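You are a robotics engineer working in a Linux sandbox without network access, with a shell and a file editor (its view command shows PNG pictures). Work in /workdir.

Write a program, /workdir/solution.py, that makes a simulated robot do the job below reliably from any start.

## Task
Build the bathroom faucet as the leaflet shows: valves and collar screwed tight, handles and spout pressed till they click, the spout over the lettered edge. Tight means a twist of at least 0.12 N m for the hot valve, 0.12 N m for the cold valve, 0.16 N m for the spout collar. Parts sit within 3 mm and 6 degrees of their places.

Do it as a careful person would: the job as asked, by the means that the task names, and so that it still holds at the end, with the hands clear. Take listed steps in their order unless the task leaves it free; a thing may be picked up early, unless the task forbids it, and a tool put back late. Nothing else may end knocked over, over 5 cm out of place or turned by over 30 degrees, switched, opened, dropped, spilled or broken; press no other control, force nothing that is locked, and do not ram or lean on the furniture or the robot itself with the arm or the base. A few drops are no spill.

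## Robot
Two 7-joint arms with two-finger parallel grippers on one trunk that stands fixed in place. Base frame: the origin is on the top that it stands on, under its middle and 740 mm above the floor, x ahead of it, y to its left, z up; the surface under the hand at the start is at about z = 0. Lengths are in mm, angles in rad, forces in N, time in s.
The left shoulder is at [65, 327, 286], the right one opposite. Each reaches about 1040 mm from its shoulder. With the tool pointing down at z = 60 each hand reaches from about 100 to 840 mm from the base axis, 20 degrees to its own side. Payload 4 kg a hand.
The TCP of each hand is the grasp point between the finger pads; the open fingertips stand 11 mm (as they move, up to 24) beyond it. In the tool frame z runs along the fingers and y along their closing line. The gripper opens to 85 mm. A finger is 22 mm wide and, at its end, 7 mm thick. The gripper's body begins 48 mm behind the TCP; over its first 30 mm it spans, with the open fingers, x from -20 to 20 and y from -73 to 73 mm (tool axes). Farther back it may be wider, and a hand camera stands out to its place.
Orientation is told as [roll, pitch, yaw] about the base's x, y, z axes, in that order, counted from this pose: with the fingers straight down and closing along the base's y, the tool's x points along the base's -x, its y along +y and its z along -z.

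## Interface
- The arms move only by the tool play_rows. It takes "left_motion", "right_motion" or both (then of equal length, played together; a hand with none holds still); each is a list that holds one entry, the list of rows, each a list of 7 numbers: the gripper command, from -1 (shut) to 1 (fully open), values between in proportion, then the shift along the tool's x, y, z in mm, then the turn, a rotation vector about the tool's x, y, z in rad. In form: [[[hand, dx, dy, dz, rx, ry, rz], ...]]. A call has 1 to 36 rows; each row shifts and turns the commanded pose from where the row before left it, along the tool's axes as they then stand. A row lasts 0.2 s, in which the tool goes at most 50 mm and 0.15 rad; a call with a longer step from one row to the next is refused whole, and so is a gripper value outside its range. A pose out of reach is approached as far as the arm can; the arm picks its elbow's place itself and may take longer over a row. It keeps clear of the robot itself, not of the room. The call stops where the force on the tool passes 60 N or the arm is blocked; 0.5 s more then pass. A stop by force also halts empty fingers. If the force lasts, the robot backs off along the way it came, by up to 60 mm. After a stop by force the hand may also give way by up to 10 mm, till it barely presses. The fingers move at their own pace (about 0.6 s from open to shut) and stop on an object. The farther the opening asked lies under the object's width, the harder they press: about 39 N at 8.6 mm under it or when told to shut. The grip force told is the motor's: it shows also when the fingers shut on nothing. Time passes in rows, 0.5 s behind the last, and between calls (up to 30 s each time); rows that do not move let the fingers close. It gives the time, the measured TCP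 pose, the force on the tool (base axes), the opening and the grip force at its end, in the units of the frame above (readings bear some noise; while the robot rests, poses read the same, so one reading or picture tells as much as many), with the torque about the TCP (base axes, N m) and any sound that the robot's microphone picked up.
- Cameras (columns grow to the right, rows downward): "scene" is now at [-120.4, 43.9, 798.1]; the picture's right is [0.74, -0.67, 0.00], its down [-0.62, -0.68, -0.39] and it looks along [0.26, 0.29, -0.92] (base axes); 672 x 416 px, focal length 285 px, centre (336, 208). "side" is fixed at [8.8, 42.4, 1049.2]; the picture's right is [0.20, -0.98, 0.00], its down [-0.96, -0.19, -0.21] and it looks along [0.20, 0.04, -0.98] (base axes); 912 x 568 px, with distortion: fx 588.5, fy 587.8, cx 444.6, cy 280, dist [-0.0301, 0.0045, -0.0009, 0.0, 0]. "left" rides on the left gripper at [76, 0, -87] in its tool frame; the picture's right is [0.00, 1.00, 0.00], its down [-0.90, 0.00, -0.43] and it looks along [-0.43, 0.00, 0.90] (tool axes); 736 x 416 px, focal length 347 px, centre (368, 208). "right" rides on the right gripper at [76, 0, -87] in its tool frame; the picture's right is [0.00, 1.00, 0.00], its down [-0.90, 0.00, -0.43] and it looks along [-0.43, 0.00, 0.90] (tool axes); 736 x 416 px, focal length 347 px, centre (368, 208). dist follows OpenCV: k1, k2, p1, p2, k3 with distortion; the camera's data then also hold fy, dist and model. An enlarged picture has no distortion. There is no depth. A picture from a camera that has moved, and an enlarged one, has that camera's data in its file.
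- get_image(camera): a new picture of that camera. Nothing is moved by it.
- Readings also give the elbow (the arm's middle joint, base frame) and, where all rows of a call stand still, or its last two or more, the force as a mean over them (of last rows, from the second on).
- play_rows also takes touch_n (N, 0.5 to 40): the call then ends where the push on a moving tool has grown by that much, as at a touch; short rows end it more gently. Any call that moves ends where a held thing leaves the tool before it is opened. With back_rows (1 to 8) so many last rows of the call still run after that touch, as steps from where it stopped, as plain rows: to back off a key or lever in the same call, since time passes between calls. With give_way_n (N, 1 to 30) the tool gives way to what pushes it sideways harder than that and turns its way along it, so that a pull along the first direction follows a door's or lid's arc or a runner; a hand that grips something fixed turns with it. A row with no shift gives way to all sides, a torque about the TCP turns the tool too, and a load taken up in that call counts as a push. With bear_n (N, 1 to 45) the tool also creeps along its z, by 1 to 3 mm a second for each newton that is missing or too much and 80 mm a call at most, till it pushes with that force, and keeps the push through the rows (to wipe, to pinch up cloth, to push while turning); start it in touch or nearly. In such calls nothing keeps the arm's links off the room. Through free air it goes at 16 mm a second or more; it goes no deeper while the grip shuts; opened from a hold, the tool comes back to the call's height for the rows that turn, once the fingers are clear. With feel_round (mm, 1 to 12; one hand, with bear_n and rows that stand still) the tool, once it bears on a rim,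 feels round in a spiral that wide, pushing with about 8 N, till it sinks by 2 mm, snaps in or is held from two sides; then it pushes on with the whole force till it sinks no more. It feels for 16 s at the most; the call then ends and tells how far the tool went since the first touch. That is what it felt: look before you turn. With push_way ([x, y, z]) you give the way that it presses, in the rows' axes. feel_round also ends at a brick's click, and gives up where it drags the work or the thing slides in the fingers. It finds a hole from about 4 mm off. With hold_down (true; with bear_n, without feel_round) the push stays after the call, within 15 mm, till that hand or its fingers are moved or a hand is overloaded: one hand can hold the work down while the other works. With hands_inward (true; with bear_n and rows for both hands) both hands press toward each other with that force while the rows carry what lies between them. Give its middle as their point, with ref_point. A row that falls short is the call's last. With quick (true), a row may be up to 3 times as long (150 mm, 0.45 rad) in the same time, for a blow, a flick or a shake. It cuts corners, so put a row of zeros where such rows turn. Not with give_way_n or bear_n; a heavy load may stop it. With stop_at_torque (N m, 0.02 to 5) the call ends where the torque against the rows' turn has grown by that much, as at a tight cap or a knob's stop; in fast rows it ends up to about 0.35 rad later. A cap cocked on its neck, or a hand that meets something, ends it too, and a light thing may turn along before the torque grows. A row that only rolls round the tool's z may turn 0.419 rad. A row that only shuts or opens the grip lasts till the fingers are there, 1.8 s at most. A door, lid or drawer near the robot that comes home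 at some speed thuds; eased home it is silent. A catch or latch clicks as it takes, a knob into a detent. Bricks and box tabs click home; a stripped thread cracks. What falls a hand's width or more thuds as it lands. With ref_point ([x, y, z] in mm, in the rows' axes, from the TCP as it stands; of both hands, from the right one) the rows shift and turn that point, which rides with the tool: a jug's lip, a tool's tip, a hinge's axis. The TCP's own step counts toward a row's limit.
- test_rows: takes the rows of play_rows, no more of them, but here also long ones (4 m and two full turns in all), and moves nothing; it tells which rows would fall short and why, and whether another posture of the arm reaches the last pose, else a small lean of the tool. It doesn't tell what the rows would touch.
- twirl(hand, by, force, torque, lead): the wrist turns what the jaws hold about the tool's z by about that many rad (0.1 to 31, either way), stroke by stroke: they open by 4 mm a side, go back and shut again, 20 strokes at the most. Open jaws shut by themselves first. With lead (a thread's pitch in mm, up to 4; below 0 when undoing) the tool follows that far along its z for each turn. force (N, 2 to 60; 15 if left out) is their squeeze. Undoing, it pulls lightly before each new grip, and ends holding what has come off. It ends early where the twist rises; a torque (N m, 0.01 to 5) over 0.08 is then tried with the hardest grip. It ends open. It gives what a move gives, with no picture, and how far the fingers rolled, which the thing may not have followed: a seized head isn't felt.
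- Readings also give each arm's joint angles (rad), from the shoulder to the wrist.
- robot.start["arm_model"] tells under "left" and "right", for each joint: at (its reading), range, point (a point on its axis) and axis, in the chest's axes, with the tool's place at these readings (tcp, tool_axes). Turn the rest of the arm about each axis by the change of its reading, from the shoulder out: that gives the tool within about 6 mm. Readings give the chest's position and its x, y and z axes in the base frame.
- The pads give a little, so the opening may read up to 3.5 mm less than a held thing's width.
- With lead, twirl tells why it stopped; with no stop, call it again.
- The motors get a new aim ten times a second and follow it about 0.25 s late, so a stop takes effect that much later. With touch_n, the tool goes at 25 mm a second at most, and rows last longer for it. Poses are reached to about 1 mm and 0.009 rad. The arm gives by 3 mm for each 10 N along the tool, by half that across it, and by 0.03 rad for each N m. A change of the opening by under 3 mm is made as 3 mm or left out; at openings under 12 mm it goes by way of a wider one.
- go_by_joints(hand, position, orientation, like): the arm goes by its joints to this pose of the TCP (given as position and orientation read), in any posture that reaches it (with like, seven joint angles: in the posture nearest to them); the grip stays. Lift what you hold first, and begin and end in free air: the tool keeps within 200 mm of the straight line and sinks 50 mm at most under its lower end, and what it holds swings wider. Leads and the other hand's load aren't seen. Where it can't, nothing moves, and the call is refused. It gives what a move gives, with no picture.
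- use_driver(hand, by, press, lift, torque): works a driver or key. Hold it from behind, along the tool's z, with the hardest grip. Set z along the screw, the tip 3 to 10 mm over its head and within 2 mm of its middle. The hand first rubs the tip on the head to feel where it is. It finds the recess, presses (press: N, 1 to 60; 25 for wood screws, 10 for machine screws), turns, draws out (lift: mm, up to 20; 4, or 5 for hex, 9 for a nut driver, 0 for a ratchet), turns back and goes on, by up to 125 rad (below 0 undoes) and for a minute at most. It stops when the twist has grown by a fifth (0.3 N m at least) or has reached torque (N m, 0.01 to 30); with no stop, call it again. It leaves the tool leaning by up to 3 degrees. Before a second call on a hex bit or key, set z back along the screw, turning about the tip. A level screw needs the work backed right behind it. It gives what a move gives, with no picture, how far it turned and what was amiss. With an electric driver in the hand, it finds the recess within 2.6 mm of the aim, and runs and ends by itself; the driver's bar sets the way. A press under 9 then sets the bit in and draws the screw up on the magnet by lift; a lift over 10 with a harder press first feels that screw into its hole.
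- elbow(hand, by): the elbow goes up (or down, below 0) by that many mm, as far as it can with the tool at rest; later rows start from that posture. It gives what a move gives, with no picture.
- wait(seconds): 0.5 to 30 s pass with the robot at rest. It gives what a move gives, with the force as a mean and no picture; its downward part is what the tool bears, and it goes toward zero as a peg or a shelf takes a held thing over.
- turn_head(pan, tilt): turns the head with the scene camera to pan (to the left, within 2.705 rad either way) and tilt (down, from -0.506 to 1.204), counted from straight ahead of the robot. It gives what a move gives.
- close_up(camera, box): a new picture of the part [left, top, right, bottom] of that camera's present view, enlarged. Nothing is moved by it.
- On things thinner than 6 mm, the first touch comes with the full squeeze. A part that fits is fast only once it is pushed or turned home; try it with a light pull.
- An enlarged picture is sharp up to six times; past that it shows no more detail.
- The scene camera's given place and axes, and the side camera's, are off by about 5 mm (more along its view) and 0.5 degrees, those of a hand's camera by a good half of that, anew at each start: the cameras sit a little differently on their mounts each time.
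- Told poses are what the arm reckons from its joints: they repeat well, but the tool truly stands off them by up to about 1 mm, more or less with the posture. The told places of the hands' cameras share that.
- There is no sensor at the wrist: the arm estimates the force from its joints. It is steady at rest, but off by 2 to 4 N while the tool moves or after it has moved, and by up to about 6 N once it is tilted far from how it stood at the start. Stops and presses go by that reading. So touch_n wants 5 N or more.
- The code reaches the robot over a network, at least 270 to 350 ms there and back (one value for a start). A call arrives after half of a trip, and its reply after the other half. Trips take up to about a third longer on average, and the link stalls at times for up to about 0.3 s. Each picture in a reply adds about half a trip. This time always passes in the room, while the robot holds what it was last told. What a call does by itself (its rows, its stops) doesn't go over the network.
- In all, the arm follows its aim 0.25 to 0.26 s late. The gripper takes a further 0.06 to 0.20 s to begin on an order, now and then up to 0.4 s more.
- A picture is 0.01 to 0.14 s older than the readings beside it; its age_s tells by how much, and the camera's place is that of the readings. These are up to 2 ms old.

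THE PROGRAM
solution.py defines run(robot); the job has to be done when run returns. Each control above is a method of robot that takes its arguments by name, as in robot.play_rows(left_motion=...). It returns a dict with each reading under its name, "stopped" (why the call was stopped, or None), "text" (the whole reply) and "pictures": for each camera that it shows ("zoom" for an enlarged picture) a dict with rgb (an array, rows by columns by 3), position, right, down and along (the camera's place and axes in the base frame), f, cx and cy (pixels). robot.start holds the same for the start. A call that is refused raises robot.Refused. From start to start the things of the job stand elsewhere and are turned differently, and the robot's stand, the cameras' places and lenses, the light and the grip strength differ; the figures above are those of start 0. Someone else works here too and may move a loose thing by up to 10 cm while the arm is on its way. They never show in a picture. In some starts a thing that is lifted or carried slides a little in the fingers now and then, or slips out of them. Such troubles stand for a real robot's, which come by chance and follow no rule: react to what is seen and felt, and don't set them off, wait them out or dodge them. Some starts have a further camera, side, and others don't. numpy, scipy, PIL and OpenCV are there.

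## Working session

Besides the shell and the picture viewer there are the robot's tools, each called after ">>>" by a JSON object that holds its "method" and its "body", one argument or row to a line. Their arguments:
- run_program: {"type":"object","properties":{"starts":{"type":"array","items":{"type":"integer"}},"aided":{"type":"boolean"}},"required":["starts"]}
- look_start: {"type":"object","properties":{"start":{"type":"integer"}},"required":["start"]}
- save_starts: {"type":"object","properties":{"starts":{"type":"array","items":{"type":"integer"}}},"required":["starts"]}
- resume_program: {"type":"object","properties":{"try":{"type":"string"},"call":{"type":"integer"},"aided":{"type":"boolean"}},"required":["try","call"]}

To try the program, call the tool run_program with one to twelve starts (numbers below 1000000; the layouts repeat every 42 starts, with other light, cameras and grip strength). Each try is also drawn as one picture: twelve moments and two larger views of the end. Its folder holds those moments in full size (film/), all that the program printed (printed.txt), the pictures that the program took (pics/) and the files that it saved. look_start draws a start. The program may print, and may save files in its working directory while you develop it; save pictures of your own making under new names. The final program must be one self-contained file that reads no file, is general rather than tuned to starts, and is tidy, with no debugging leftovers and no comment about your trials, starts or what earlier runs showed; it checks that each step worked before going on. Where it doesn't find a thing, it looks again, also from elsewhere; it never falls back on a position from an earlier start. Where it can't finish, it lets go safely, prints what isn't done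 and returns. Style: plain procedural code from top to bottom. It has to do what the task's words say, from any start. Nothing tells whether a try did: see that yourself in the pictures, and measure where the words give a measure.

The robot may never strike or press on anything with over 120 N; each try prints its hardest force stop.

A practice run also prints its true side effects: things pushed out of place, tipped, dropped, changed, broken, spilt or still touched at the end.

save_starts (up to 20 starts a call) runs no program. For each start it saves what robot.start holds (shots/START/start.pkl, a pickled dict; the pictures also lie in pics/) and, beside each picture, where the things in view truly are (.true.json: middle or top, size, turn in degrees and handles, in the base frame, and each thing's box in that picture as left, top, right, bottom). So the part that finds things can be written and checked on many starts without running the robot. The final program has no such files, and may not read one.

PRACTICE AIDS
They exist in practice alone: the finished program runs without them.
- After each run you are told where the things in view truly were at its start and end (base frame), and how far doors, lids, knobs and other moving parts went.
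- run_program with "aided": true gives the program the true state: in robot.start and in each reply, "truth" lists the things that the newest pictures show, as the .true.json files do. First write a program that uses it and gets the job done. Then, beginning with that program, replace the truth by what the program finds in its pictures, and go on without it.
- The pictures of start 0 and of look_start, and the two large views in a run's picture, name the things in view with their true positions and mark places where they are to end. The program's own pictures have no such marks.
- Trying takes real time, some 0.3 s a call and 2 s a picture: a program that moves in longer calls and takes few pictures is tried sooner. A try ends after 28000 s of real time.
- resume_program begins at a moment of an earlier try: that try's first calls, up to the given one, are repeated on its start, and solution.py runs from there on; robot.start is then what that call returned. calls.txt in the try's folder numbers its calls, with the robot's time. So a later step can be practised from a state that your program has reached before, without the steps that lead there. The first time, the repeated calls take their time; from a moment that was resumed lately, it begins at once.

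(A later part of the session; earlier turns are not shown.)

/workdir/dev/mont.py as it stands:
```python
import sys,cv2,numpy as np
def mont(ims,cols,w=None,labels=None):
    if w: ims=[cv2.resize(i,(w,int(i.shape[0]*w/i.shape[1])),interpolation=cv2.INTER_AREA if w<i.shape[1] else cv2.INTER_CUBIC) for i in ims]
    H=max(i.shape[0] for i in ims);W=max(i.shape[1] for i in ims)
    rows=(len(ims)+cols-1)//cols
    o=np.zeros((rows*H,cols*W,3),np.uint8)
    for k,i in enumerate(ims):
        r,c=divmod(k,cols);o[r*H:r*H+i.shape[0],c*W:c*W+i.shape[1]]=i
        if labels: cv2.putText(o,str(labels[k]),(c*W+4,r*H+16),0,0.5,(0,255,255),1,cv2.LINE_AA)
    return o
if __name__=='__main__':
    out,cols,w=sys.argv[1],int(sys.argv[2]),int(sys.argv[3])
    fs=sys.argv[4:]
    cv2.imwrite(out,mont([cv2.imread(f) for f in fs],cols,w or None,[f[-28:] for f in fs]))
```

View /workdir/view/m316.png

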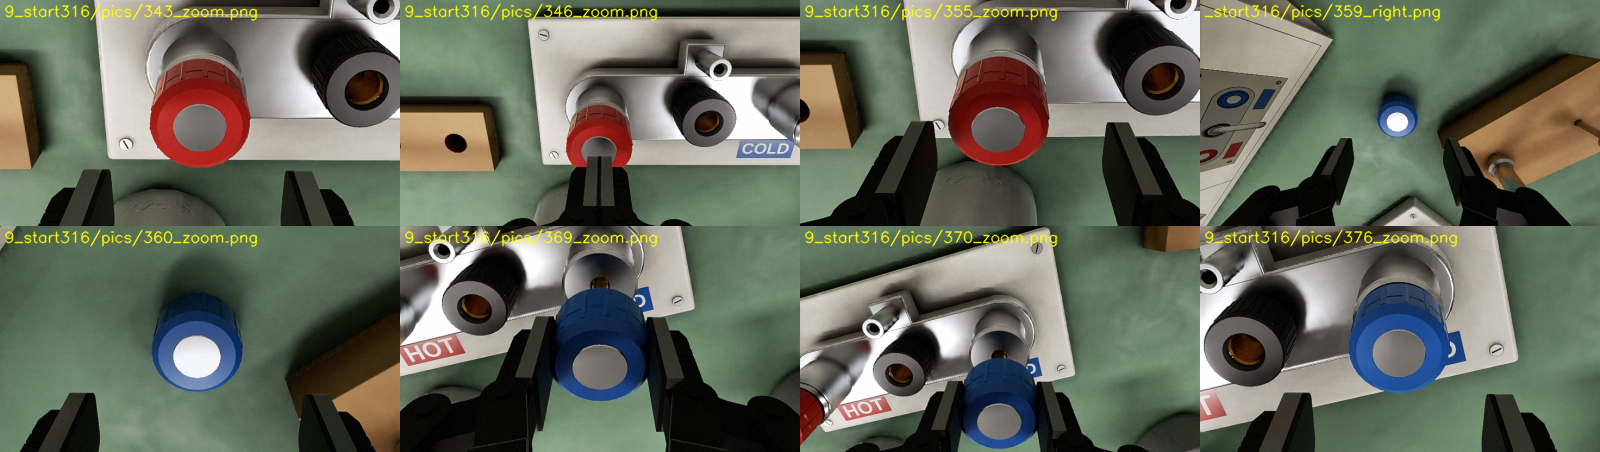

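```bash
cd /workdir; cat src/55_look.py
```

```text
# ---------------------------------------------------------------- looking for things

def on_table(points, margin=10):
    place = apply(inverse(S.things["plate"]), points)[:, :2]
    return ((place > S.table[0] + margin) & (place < S.table[1] - margin)).all(1)


def table_spots(step, margin):
    """A grid on the table, as far as the arms reach."""
    low, high = S.table + [[margin], [-margin]]
    spots = apply(S.things["plate"], [(x, y, 0) for x in np.arange(low[0], high[0], step)
                                      for y in np.arange(low[1], high[1], step)])
    return spots[np.min([np.linalg.norm(spots - arm.shoulder, axis=1) for arm in S.arms.values()], 0) < 850]


def near(point, radius):
    return lambda points: np.linalg.norm((points - point)[:, :2], axis=1) < radius


def in_sight(eye, points, solids):
    """Which points the eye sees past big things."""
    along = np.linspace(0.03, 0.85, 24)[:, None, None]
    return distance(solids, points + along * (eye - points)).min(0) > 0


def notice(name, view, within=on_table, least=SURE):
    """Note where the thing is, if the picture shows it."""
    found = spot(name, view, within)
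    if found and found.quality > least:
        S.things[name], S.last_seen[name] = found.pose, middle_of(name, found.pose)
        return True
    return False


def missing():
    """What is still to be found; the plain grey covers come last, as other things may pass for them."""
    names = [name for name in (*BLOCKS, "spout", *ROUND) if name not in S.things]
    return sorted(names, key=lambda name: "cover" in name)


def notice_missing(names, view):
    """Look for these things in the picture, rod and spout by way of their block; tells whether all parts are found."""
    if "spout block" not in names and {"rod", "spout"} & set(names):
        notice("spout block", view, least=0.5)
    for name in names:
        by_block = name == "rod" and "spout block" in S.things
        if not (by_block and notice(name, view, near(S.things["spout block"][:3, 3], 60))):
            notice(name, view)
    return all(name in S.things or name in BLOCKS for name in names)


def measure_table(view):
    """The table's edges in the plate's frame; the wall is taken to stand at the far one."""
    top = cv2.morphologyEx((colour_map(view, "table") > 0.5).astype(np.uint8), cv2.MORPH_OPEN, np.ones((3, 3)))
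    pixels = np.argwhere(top)
    pieces, ways = cv2.connectedComponents(top)[1][tuple(pixels.T)], rays(view, pixels[:, ::-1])
    points = view.pose[:3, 3] + ways * view.pose[2, 3] / np.maximum(-ways[:, 2:], 0.05)
    points = apply(inverse(S.things["plate"]), points)[:, :2]
    points = points[np.isin(pieces, pieces[np.linalg.norm(points, axis=1) < 400])]
    S.table = np.percentile(points, [0.1, 99.7], axis=0)
    (near_edge, right), (far_edge, left) = S.table
    S.things["wall"] = S.things["plate"] @ frame(X * far_edge)
    S.fences = placed(S.things["plate"], [(x, y, 0, 250, 1000, 1000, 0)
                                          for x, y in ((near_edge - 1100, 0), (0, right - 1100), (0, left + 1100))])


def notice_leaflet(view, least):
    """Note where the leaflet is; its foot is put where the table's green ends, as its printed frame misleads."""
    if not notice("leaflet", view, least=least):
        return False
    steps = np.arange(-45, 10, 1.5)
    points = apply(S.things["leaflet"], [[(x, y, 0) for y in range(-190, 191, 20)] for x in steps])
    green, seen = look_up(view, colour_map(view, "table"), project(view, points))
    bare = steps[(green * seen).sum(1) > 0.5 * seen.sum(1)]
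    S.things["leaflet"] = S.things["leaflet"] @ frame(X * (min(bare.max(), 0) if len(bare) else 0))
    return True


def find_plate():
    """Find plate, table and leaflet with the head alone, before an arm moves."""
    for pan in (None, 0, 0.8, -0.8, 0.4, -0.4):
        if pan is not None:
            call("turn_head", pan=pan, tilt=1.15)
        view = snap("scene")
        if notice("plate", view, near(np.zeros(3), 900), 0.15):
            rough = S.things.pop("plate")[:3, 3]
            if notice("plate", snap("scene", rough, 170), near(rough, 40), 0.33):
                measure_table(view)
                notice_leaflet(view, SURE)
                return
    raise Trouble("the plate is not to be seen")


def head_views(about):
    """Enlarged pictures from the head that cover the table, the nearest to a point first."""
    for hand in HANDS:
        park(hand)
    call("turn_head", pan=0.0, tilt=1.15)
    wide, spots = snap("scene"), table_spots(40, 20)
    spots = spots[in_picture(wide, project(wide, spots), 15)]
    while len(spots):
        nearest = spots[np.linalg.norm(spots - about, axis=1).argmin()]
        point = spots[np.linalg.norm(spots - nearest, axis=1) < 230].mean(0)
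        view = snap("scene", point, 220)
        yield view
        spots = spots[~in_picture(view, project(view, spots), 35) & (spots != nearest).any(1)]


def viewpoints(hand, point, far, tips):
    """Postures, with their costs, from which the hand's camera has the point in the middle of its picture."""
    solids, found = surroundings(hand, None), []
    for tip in tips:
        for yaw in TURNS[::2]:
            tool = frame(axes=rot(Z * yaw) @ TOOL_DOWN @ rot(Y * tip))
            tool = moved(tool, point - apply(tool @ MOUNT, (0, 0, far)))
            tall = [solid for solid in solids if distance([solid], point[None])[0] > 15]
            if in_sight((tool @ MOUNT)[:3, 3], point[None], tall)[0]:
                found += filter(None, [best_posture(hand, [tool], present_balls(hand) + (0, 0, 0, 10), solids)])
        if len(found) > 3:
            break
    return found


def look_at(point, far, chance=0.0, tips=(0.44, 0.1, 0.75, -0.2)):
    """Bring a hand's camera over the point and tell which; chance varies the choice of the viewpoint."""
    options = [SimpleNamespace(hand=hand, posture=posture,
                               cost=cost + 0.5 * parked(hand) + (chance + S.chance) * S.random.random())
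               for hand in HANDS for posture, cost in viewpoints(hand, point, far, tips)]
    for option in sorted(options, key=lambda option: option.cost)[:4]:
        with contextlib.suppress(Trouble):
            go(option)
            return option.hand
    return None


def hand_views(about, seen):
    """Pictures from the hands of what the views so far did not show, then of the whole table anew."""
    for chance in (0, 3):
        spots = table_spots(30, 20) + 12 * Z
        spots = spots[distance(trunk_solids() + things_about(PARTS), spots) > 8]
        for _ in range(9):
            for view in seen:
                solids = view.hiding + things_about(["wall"])
                hidden = [~in_sight(view.pose[:3, 3], spots + shift, solids) for shift in ring(0, 15)[0][::3]]
                spots = spots[~in_picture(view, project(view, spots), 25) | np.any(hidden, 0)]
            if not len(spots):
                break
            apart = np.linalg.norm(spots[:, None] - spots, axis=2)
            point = spots[((apart < 130) @ np.exp(-np.linalg.norm(spots - about, axis=1) / 130)).argmax()]
            spots, hand, seen = spots[np.linalg.norm(spots - point, axis=1) > 50], look_at(point, 340, chance), []
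            if hand:
                seen = [snap(hand)]
                yield seen[0]
        seen = []


def fit_mount(views):
    """The plate's pose and the camera's move on its mount that agree with all the views."""
    screens, rows, places = things_about(["plate"]), [], []
    for view in views:
        rough = shake("plate", cover_up(view, view.hiding), S.things["plate"], (9, 9, 4, 0, 0, 0.02), 5)
        found = fit("plate", [view], rough, (3, 3, 3, 0, 0, 0.02), (2.5, 2, 1.2, 0.8), screens)
        rows.append(found.match ** 2 * np.c_[X, Y, -view.pose[:3, :3]])
        places.append(found.match ** 2 * (found.pose[:3, 3] - S.things["plate"][:3, 3]))
    x, y, *shift = np.linalg.lstsq(np.vstack([*rows, 0.02 * np.eye(5)]), np.r_[(*places, [0] * 5)], rcond=None)[0]
    for view in views:
        view.pose = view.pose @ frame(shift)
    rough = moved(S.things["plate"], (x, y, -S.things["plate"][2, 3]))
    found = fit("plate", views, rough, (3, 3, 0, 0, 0, 0.02), (3, 2, 1.2, 0.8, 0.5, 0.5), screens,
                (3, 3, 5, 0.006, 0.006, 0.006))
    found.mount = frame(shift) @ found.mount
    return found


def calibrate(hand):
    """Find how the hand's camera truly sits, and the plate's exact place, from pictures taken all round it."""
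    park(other(hand))
    point = apply(S.things["plate"], (-10, 0, 40))
    for far in (270, 310, 240):
        round_it = sorted((q for q, _ in viewpoints(hand, point, far, (0, 0.3, -0.3, 0.5))), key=lambda q: q[6])
        views = []
        for k in np.unique(np.linspace(0, len(round_it) - 1, 4).round().astype(int)) if round_it else ():
            with contextlib.suppress(Trouble):
                travel(hand, round_it[k])
                views.append(snap(hand, point, 95))
        found = views and fit_mount(views)
        if found and found.match > 0.4:
            say("calibrated", hand, len(views), found.match, found.mount[:3, 3], rotvec(found.mount[:3, :3]) * 1000, ps(found.pose), found.pose[:3, 3] - S.things["plate"][:3, 3])  # DEBUG
            if not S.plates:
                S.head_error = found.pose @ inverse(S.things["plate"])
                S.things = {name: S.head_error @ pose for name, pose in S.things.items()}
            S.plates[hand], S.mount[hand] = found.pose, S.mount[hand] @ found.mount
            return
        say("NOT CALIBRATED", hand, far, len(views), found and found.match)  # DEBUG


def near_views(point, far, count):
    """Pictures of a place from the hands, enlarged and whole, from several sides."""
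    for k in range(count):
        hand = look_at(point, far, 3 * (k > 0))
        if hand:
            yield snap(hand, point, 110)
            yield snap(hand)


def block_views(names):
    """Pictures of the spout block, if what stands in it is wanted: the spout may hide the rod."""
    if "spout block" in S.things and {"rod", "spout"} & set(names):
        yield from near_views(apply(S.things["spout block"], 60 * Z), 290, 3)


def survey():
    """Find all that is on the table."""
    find_plate()
    middle, seen = S.things["plate"][:3, 3], []
    for hand in HANDS:
        park(hand)
    call("turn_head", pan=0.0, tilt=1.15)
    wide = snap("scene")
    notice("plate", snap("scene", middle, 170), near(middle, 40), 0.33)
    measure_table(wide)
    for name in BLOCKS:
        notice(name, wide, least=0.45)
    for pan in (0.4, -0.4, 0.8, -0.8):
        if notice_leaflet(wide, 0.45):
            break
        call("turn_head", pan=pan, tilt=1.0)
        wide = snap("scene")
    for view in head_views(middle):
        seen.append(view)
        if notice_missing(missing(), view):
            break
    for hand in HANDS:
        calibrate(hand)
    for view in block_views(missing()):
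        if notice_missing([name for name in missing() if name in ("rod", "spout")], view):
            break
    for view in itertools.islice(hand_views(middle, seen), 5) if set(missing()) - set(BLOCKS) else ():
        if notice_missing(missing(), view):
            break


def views_for(name):
    """Ever more pictures to look for a lost part in: where it was last, from the head, from all over the table."""
    about, seen = S.last_seen.get(name, S.things["plate"][:3, 3]) * (1, 1, 0) + 15 * Z, []
    yield from near_views(about, 330, int(name in S.last_seen))
    yield from block_views([name])
    S.toppled.add(name)
    for view in head_views(about):
        seen.append(view)
        yield view
    yield from hand_views(about, seen)


def claim(name, view):
    """Look for the part also where later ones are thought to be: it takes a place that it fits clearly better."""
    if notice_missing([name], view):
        return True
    for rival in [thing for thing in PARTS[PARTS.index(name) + 1:] if thing in S.things and thing not in S.done]:
        pose = S.things.pop(rival)
        within = near(middle_of(rival, pose), 30)
        theirs = spot(rival, view, within)
        if notice(name, view, within, max(SURE, theirs.quality + 0.1 if theirs else 0)):
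            return True
        S.things[rival] = pose
    return False


def locate(name):
    """The part's pose; it is searched for if it is not known."""
    if name in S.last_seen and name not in S.things and near(seat(name, 0)[:3, 3], 60)(S.last_seen[name][None])[0]:
        sight_seat(None, name)
    if name not in S.things and not any(claim(name, view) for view in views_for(name)):
        S.misses.clear()
        raise Trouble(f"the {name} is not to be found")
    return S.things[name]


def look_closer(hand, name):
    """Measure a part from over it, and see what has changed about it; tells whether it is still thereabouts."""
    place, size = middle_of(name, S.things[name]), 95 if name == "spout" else 50
    wide = snap(hand)
    for thing in (*BLOCKS, "spout", *ROUND):
        if thing != name and thing not in S.done:
            before = middle_of(thing, S.things[thing]) if thing in S.things else place
            if np.linalg.norm(before - place) < 220:
                notice(thing, wide, near(before, 150), 0.45)
    close = snap(hand, place, size)
    if notice(name, close, near(place, size), 0.33) or notice(name, wide, near(place, 160)):
        return True
    pose = S.things.pop(name)
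    found = track(name, cover_up(close, close.hiding), pose, (4, 4, 0.5, 0, 0, 0.05), place, things_about(["wall"]))
    if found.match > 0.6:
        S.things[name] = found.pose
    else:
        S.misses.append((name, place))
    return name in S.things


def sight_plate(hand, name):
    """Lay the plate anew on a picture from over the part's place, so that the arm's own errors drop out."""
    view = snap(hand, seat(name, 45)[:3, 3], 85)
    screens = things_about(["plate"]) + (solids_of(name, view.tool @ S.held.in_tool) if S.held else [])
    known = S.plates.get(hand, S.things["plate"])
    cover_up(view, view.hiding)
    found = fit("plate", [view], known, (1.5, 1.5, 0.7, 0, 0, 0.004), (2, 1.2, 0.8, 0.5), screens)
    S.things["plate"] = found.pose if found.match > 0.2 and gap(found.pose, known)[0] < 3.5 else known
    S.log("plate", view, found)  # DEBUG
    say("  plate", found.match, found.pose[:3, 3] - known[:3, 3])  # DEBUG


def sight_load(in_doubt):
    """See how the part lies in the jaws: it may have shifted, or swung about the closing line.

    A valve's depth and tilt show poorly, so it is taken to lie as it was gripped unless there is cause for doubt."""
    held = S.held
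    name, height = ("spout end", 30) if held.name == "spout" else (held.name, 0.6 * held.grip.height)
    pads, valve = Z * (fingertip(held.grip.width) - 12), kind_of(name) == "valve"
    for size in (45, 90):
        view = snap(held.hand, apply(S.aim[held.hand] @ held.in_tool, Z * height), size)
        view.pose = S.mount[held.hand]
        cover_up(view, finger_solids(np.eye(4), opening(held.hand)))
        best = max((track(name, view, held.in_tool @ flat(0, 0, roll), (2, 0.5, 5, 0.015, 0.2, 0), pads)
                    for roll in TURNS[:4 if valve else 1]), key=lambda found: found.match)
        if best.match > 0.5:
            shift = middle_of(name, best.pose) - middle_of(name, held.in_tool)
            aside = np.linalg.norm(np.cross(shift, unit(pads - MOUNT[:3, 3])))
            if in_doubt or not valve or aside > 1.5 or angle_between(best.pose[:3, 2], held.in_tool[:3, 2]) > 0.16:
                held.in_tool = in_grasp(held.name, best.pose, np.eye(4))
            return


def seated(hand, name):
    """Note the part's pose if the hand's camera shows it standing in its place."""
    heights, kind = SEATS[name], kind_of(name)
    pose = seat(name, (heights.rest + heights.home) / 2)
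    spread = (0.5, 0.5, 1 + (heights.rest - heights.home) / 2, 0.008, 0.008, {"valve": 0.5, "spout": 0.15}.get(kind, 0))
    view = snap(hand, middle_of(name, seat(name, heights.rest)), 80 if name == "spout" else 45)
    cover_up(view, view.hiding)
    best = max((track(name, view, each, spread, pose[:3, 3], things_about([name, "wall"]))
                for each in (spun(name, pose) if name == "spout" else [pose])), key=lambda found: found.match)
    say("  seat", round(best.match, 2), round(best.edge, 2), round(best.colour, 2), ps(inverse(S.things["plate"]) @ best.pose))  # DEBUG
    if best.match < {"spout": 0.45, "rod": 0.68}.get(name, 0.55):
        return False
    S.things[name] = best.pose
    return True


def sight_seat(hand, name):
    """The part's pose in the plate's frame, seen from here or else from other sides; None if it is not in its place."""
    point = middle_of(name, seat(name, SEATS[name].rest))
    for hand in itertools.chain([hand], (look_at(point, 230, 3 * k, (-0.1, 0.1, 0.9)) for k in range(3))):
        if hand and seated(hand, name):
            return inverse(S.things["plate"]) @ S.things[name]
    lose(name, point)
    return None
```

```bash
cd /workdir; P=runs/049_start316/pics; F=$(ls $P/*.png | awk -F/ '{split($NF,a,"_"); if (a[1]+0>=386 && a[1]+0<=440) print}'); echo $F | tr ' ' '\n' | wc -l; python3 dev/mont.py view/m316.png 4 440 $(echo $F | tr ' ' '\n' | head -20)
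```

```text
18
```

View /workdir/view/m316.png

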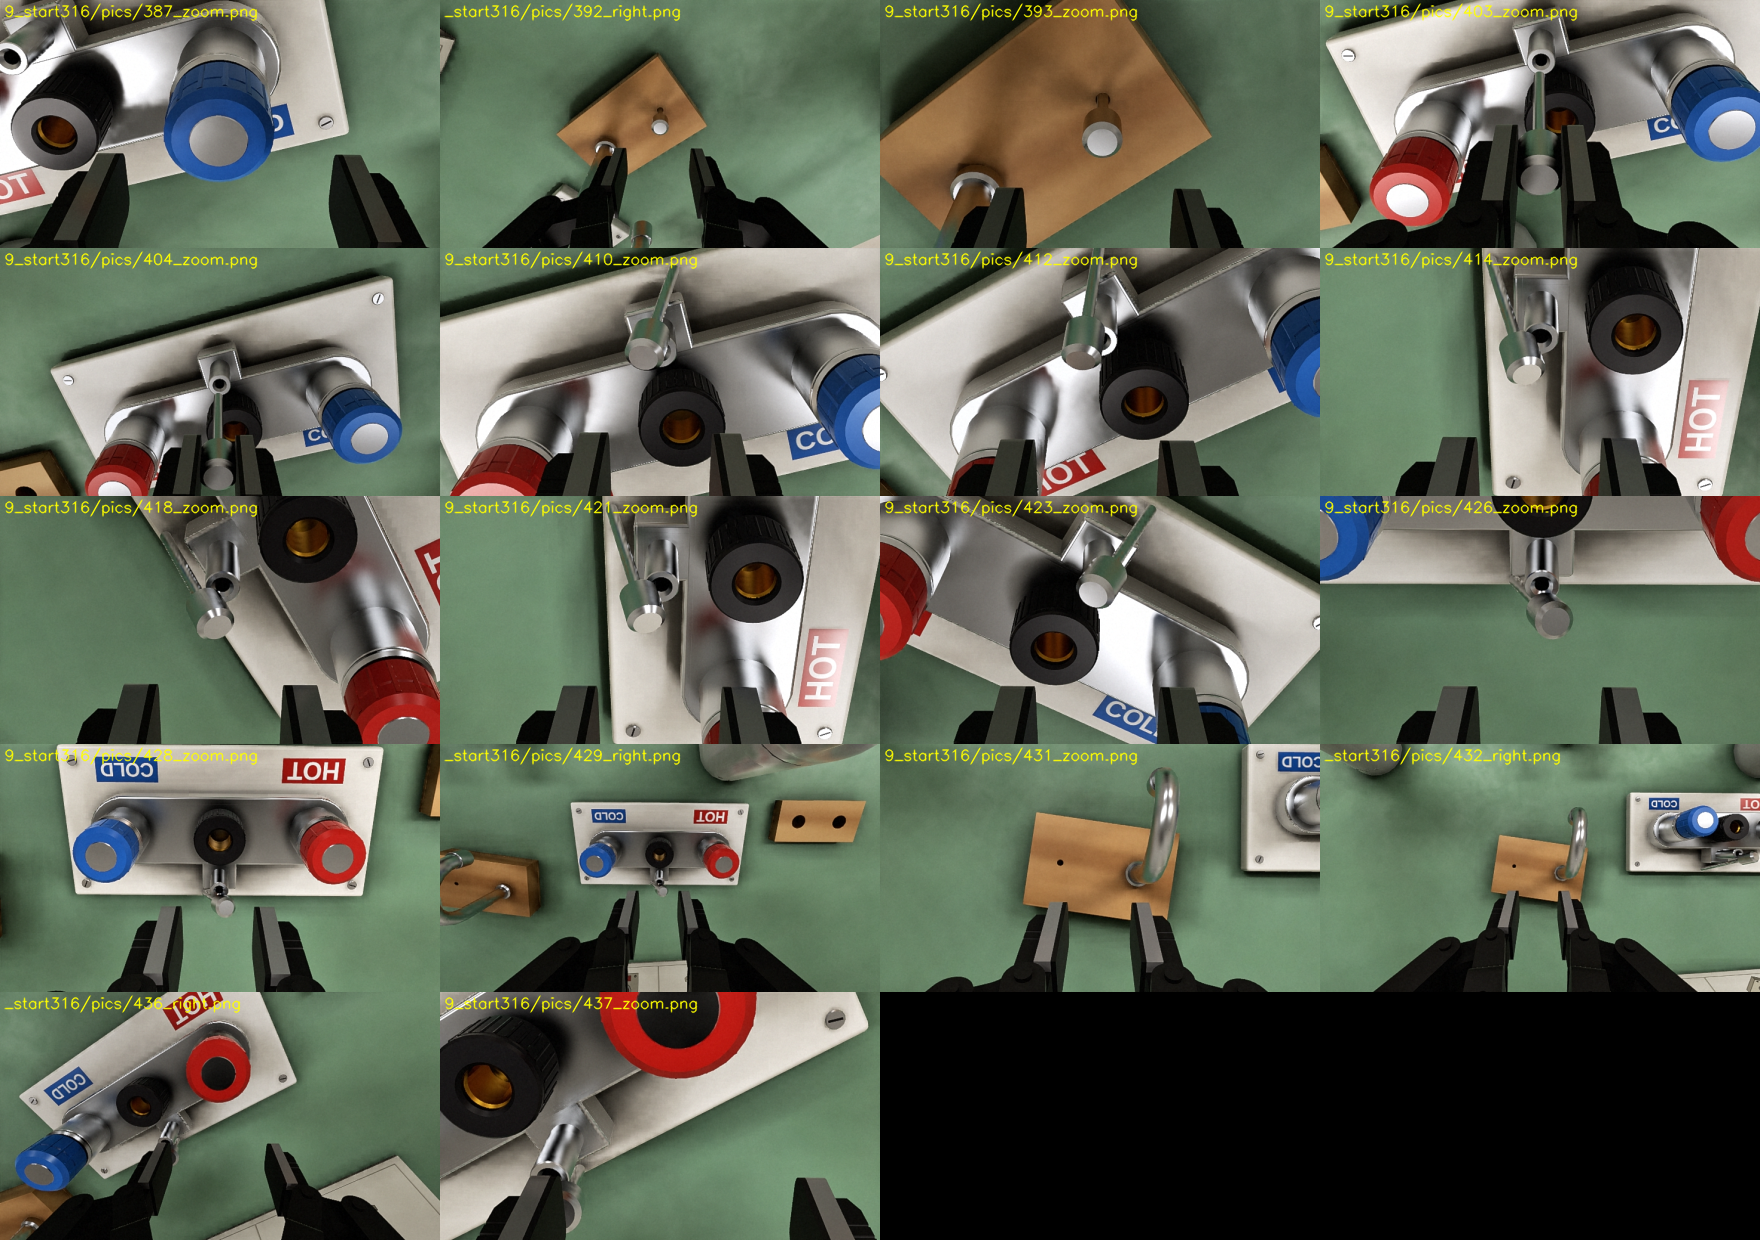

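```bash
cd /workdir; for s in 297 298 335 301 304 307 310 313 316 319 324 331; do echo $s $(stat -c %y runs/049_start$s/solution.py runs/049_start$s/pics/001_scene.png runs/049_start$s/film.png | cut -c12-19); done; nproc
P=runs/049_start297/pics; F=$(ls $P/*.png | awk -F/ '{split($NF,a,"_"); if (a[1]+0>=425) print}'); echo $F | tr ' ' '\n' | wc -l; python3 dev/mont.py view/m297.png 4 440 $(echo $F | tr ' ' '\n' | head -14) $(echo $F | tr ' ' '\n' | tail -10)
```

```text
297 10:08:43 00:00:00 00:00:00
298 10:09:04 00:00:00 00:00:00
335 10:08:54 00:00:00 00:00:00
301 10:09:05 00:00:00 00:00:00
304 10:08:45 00:00:00 00:00:00
307 10:08:54 00:00:00 00:00:00
310 10:08:55 00:00:00 00:00:00
313 10:09:05 00:00:00 00:00:00
316 10:08:44 00:00:00 00:00:00
319 10:08:55 00:00:00 00:00:00
324 10:09:02 00:00:00 00:00:00
331 10:08:44 00:00:00 00:00:00
2
77
```

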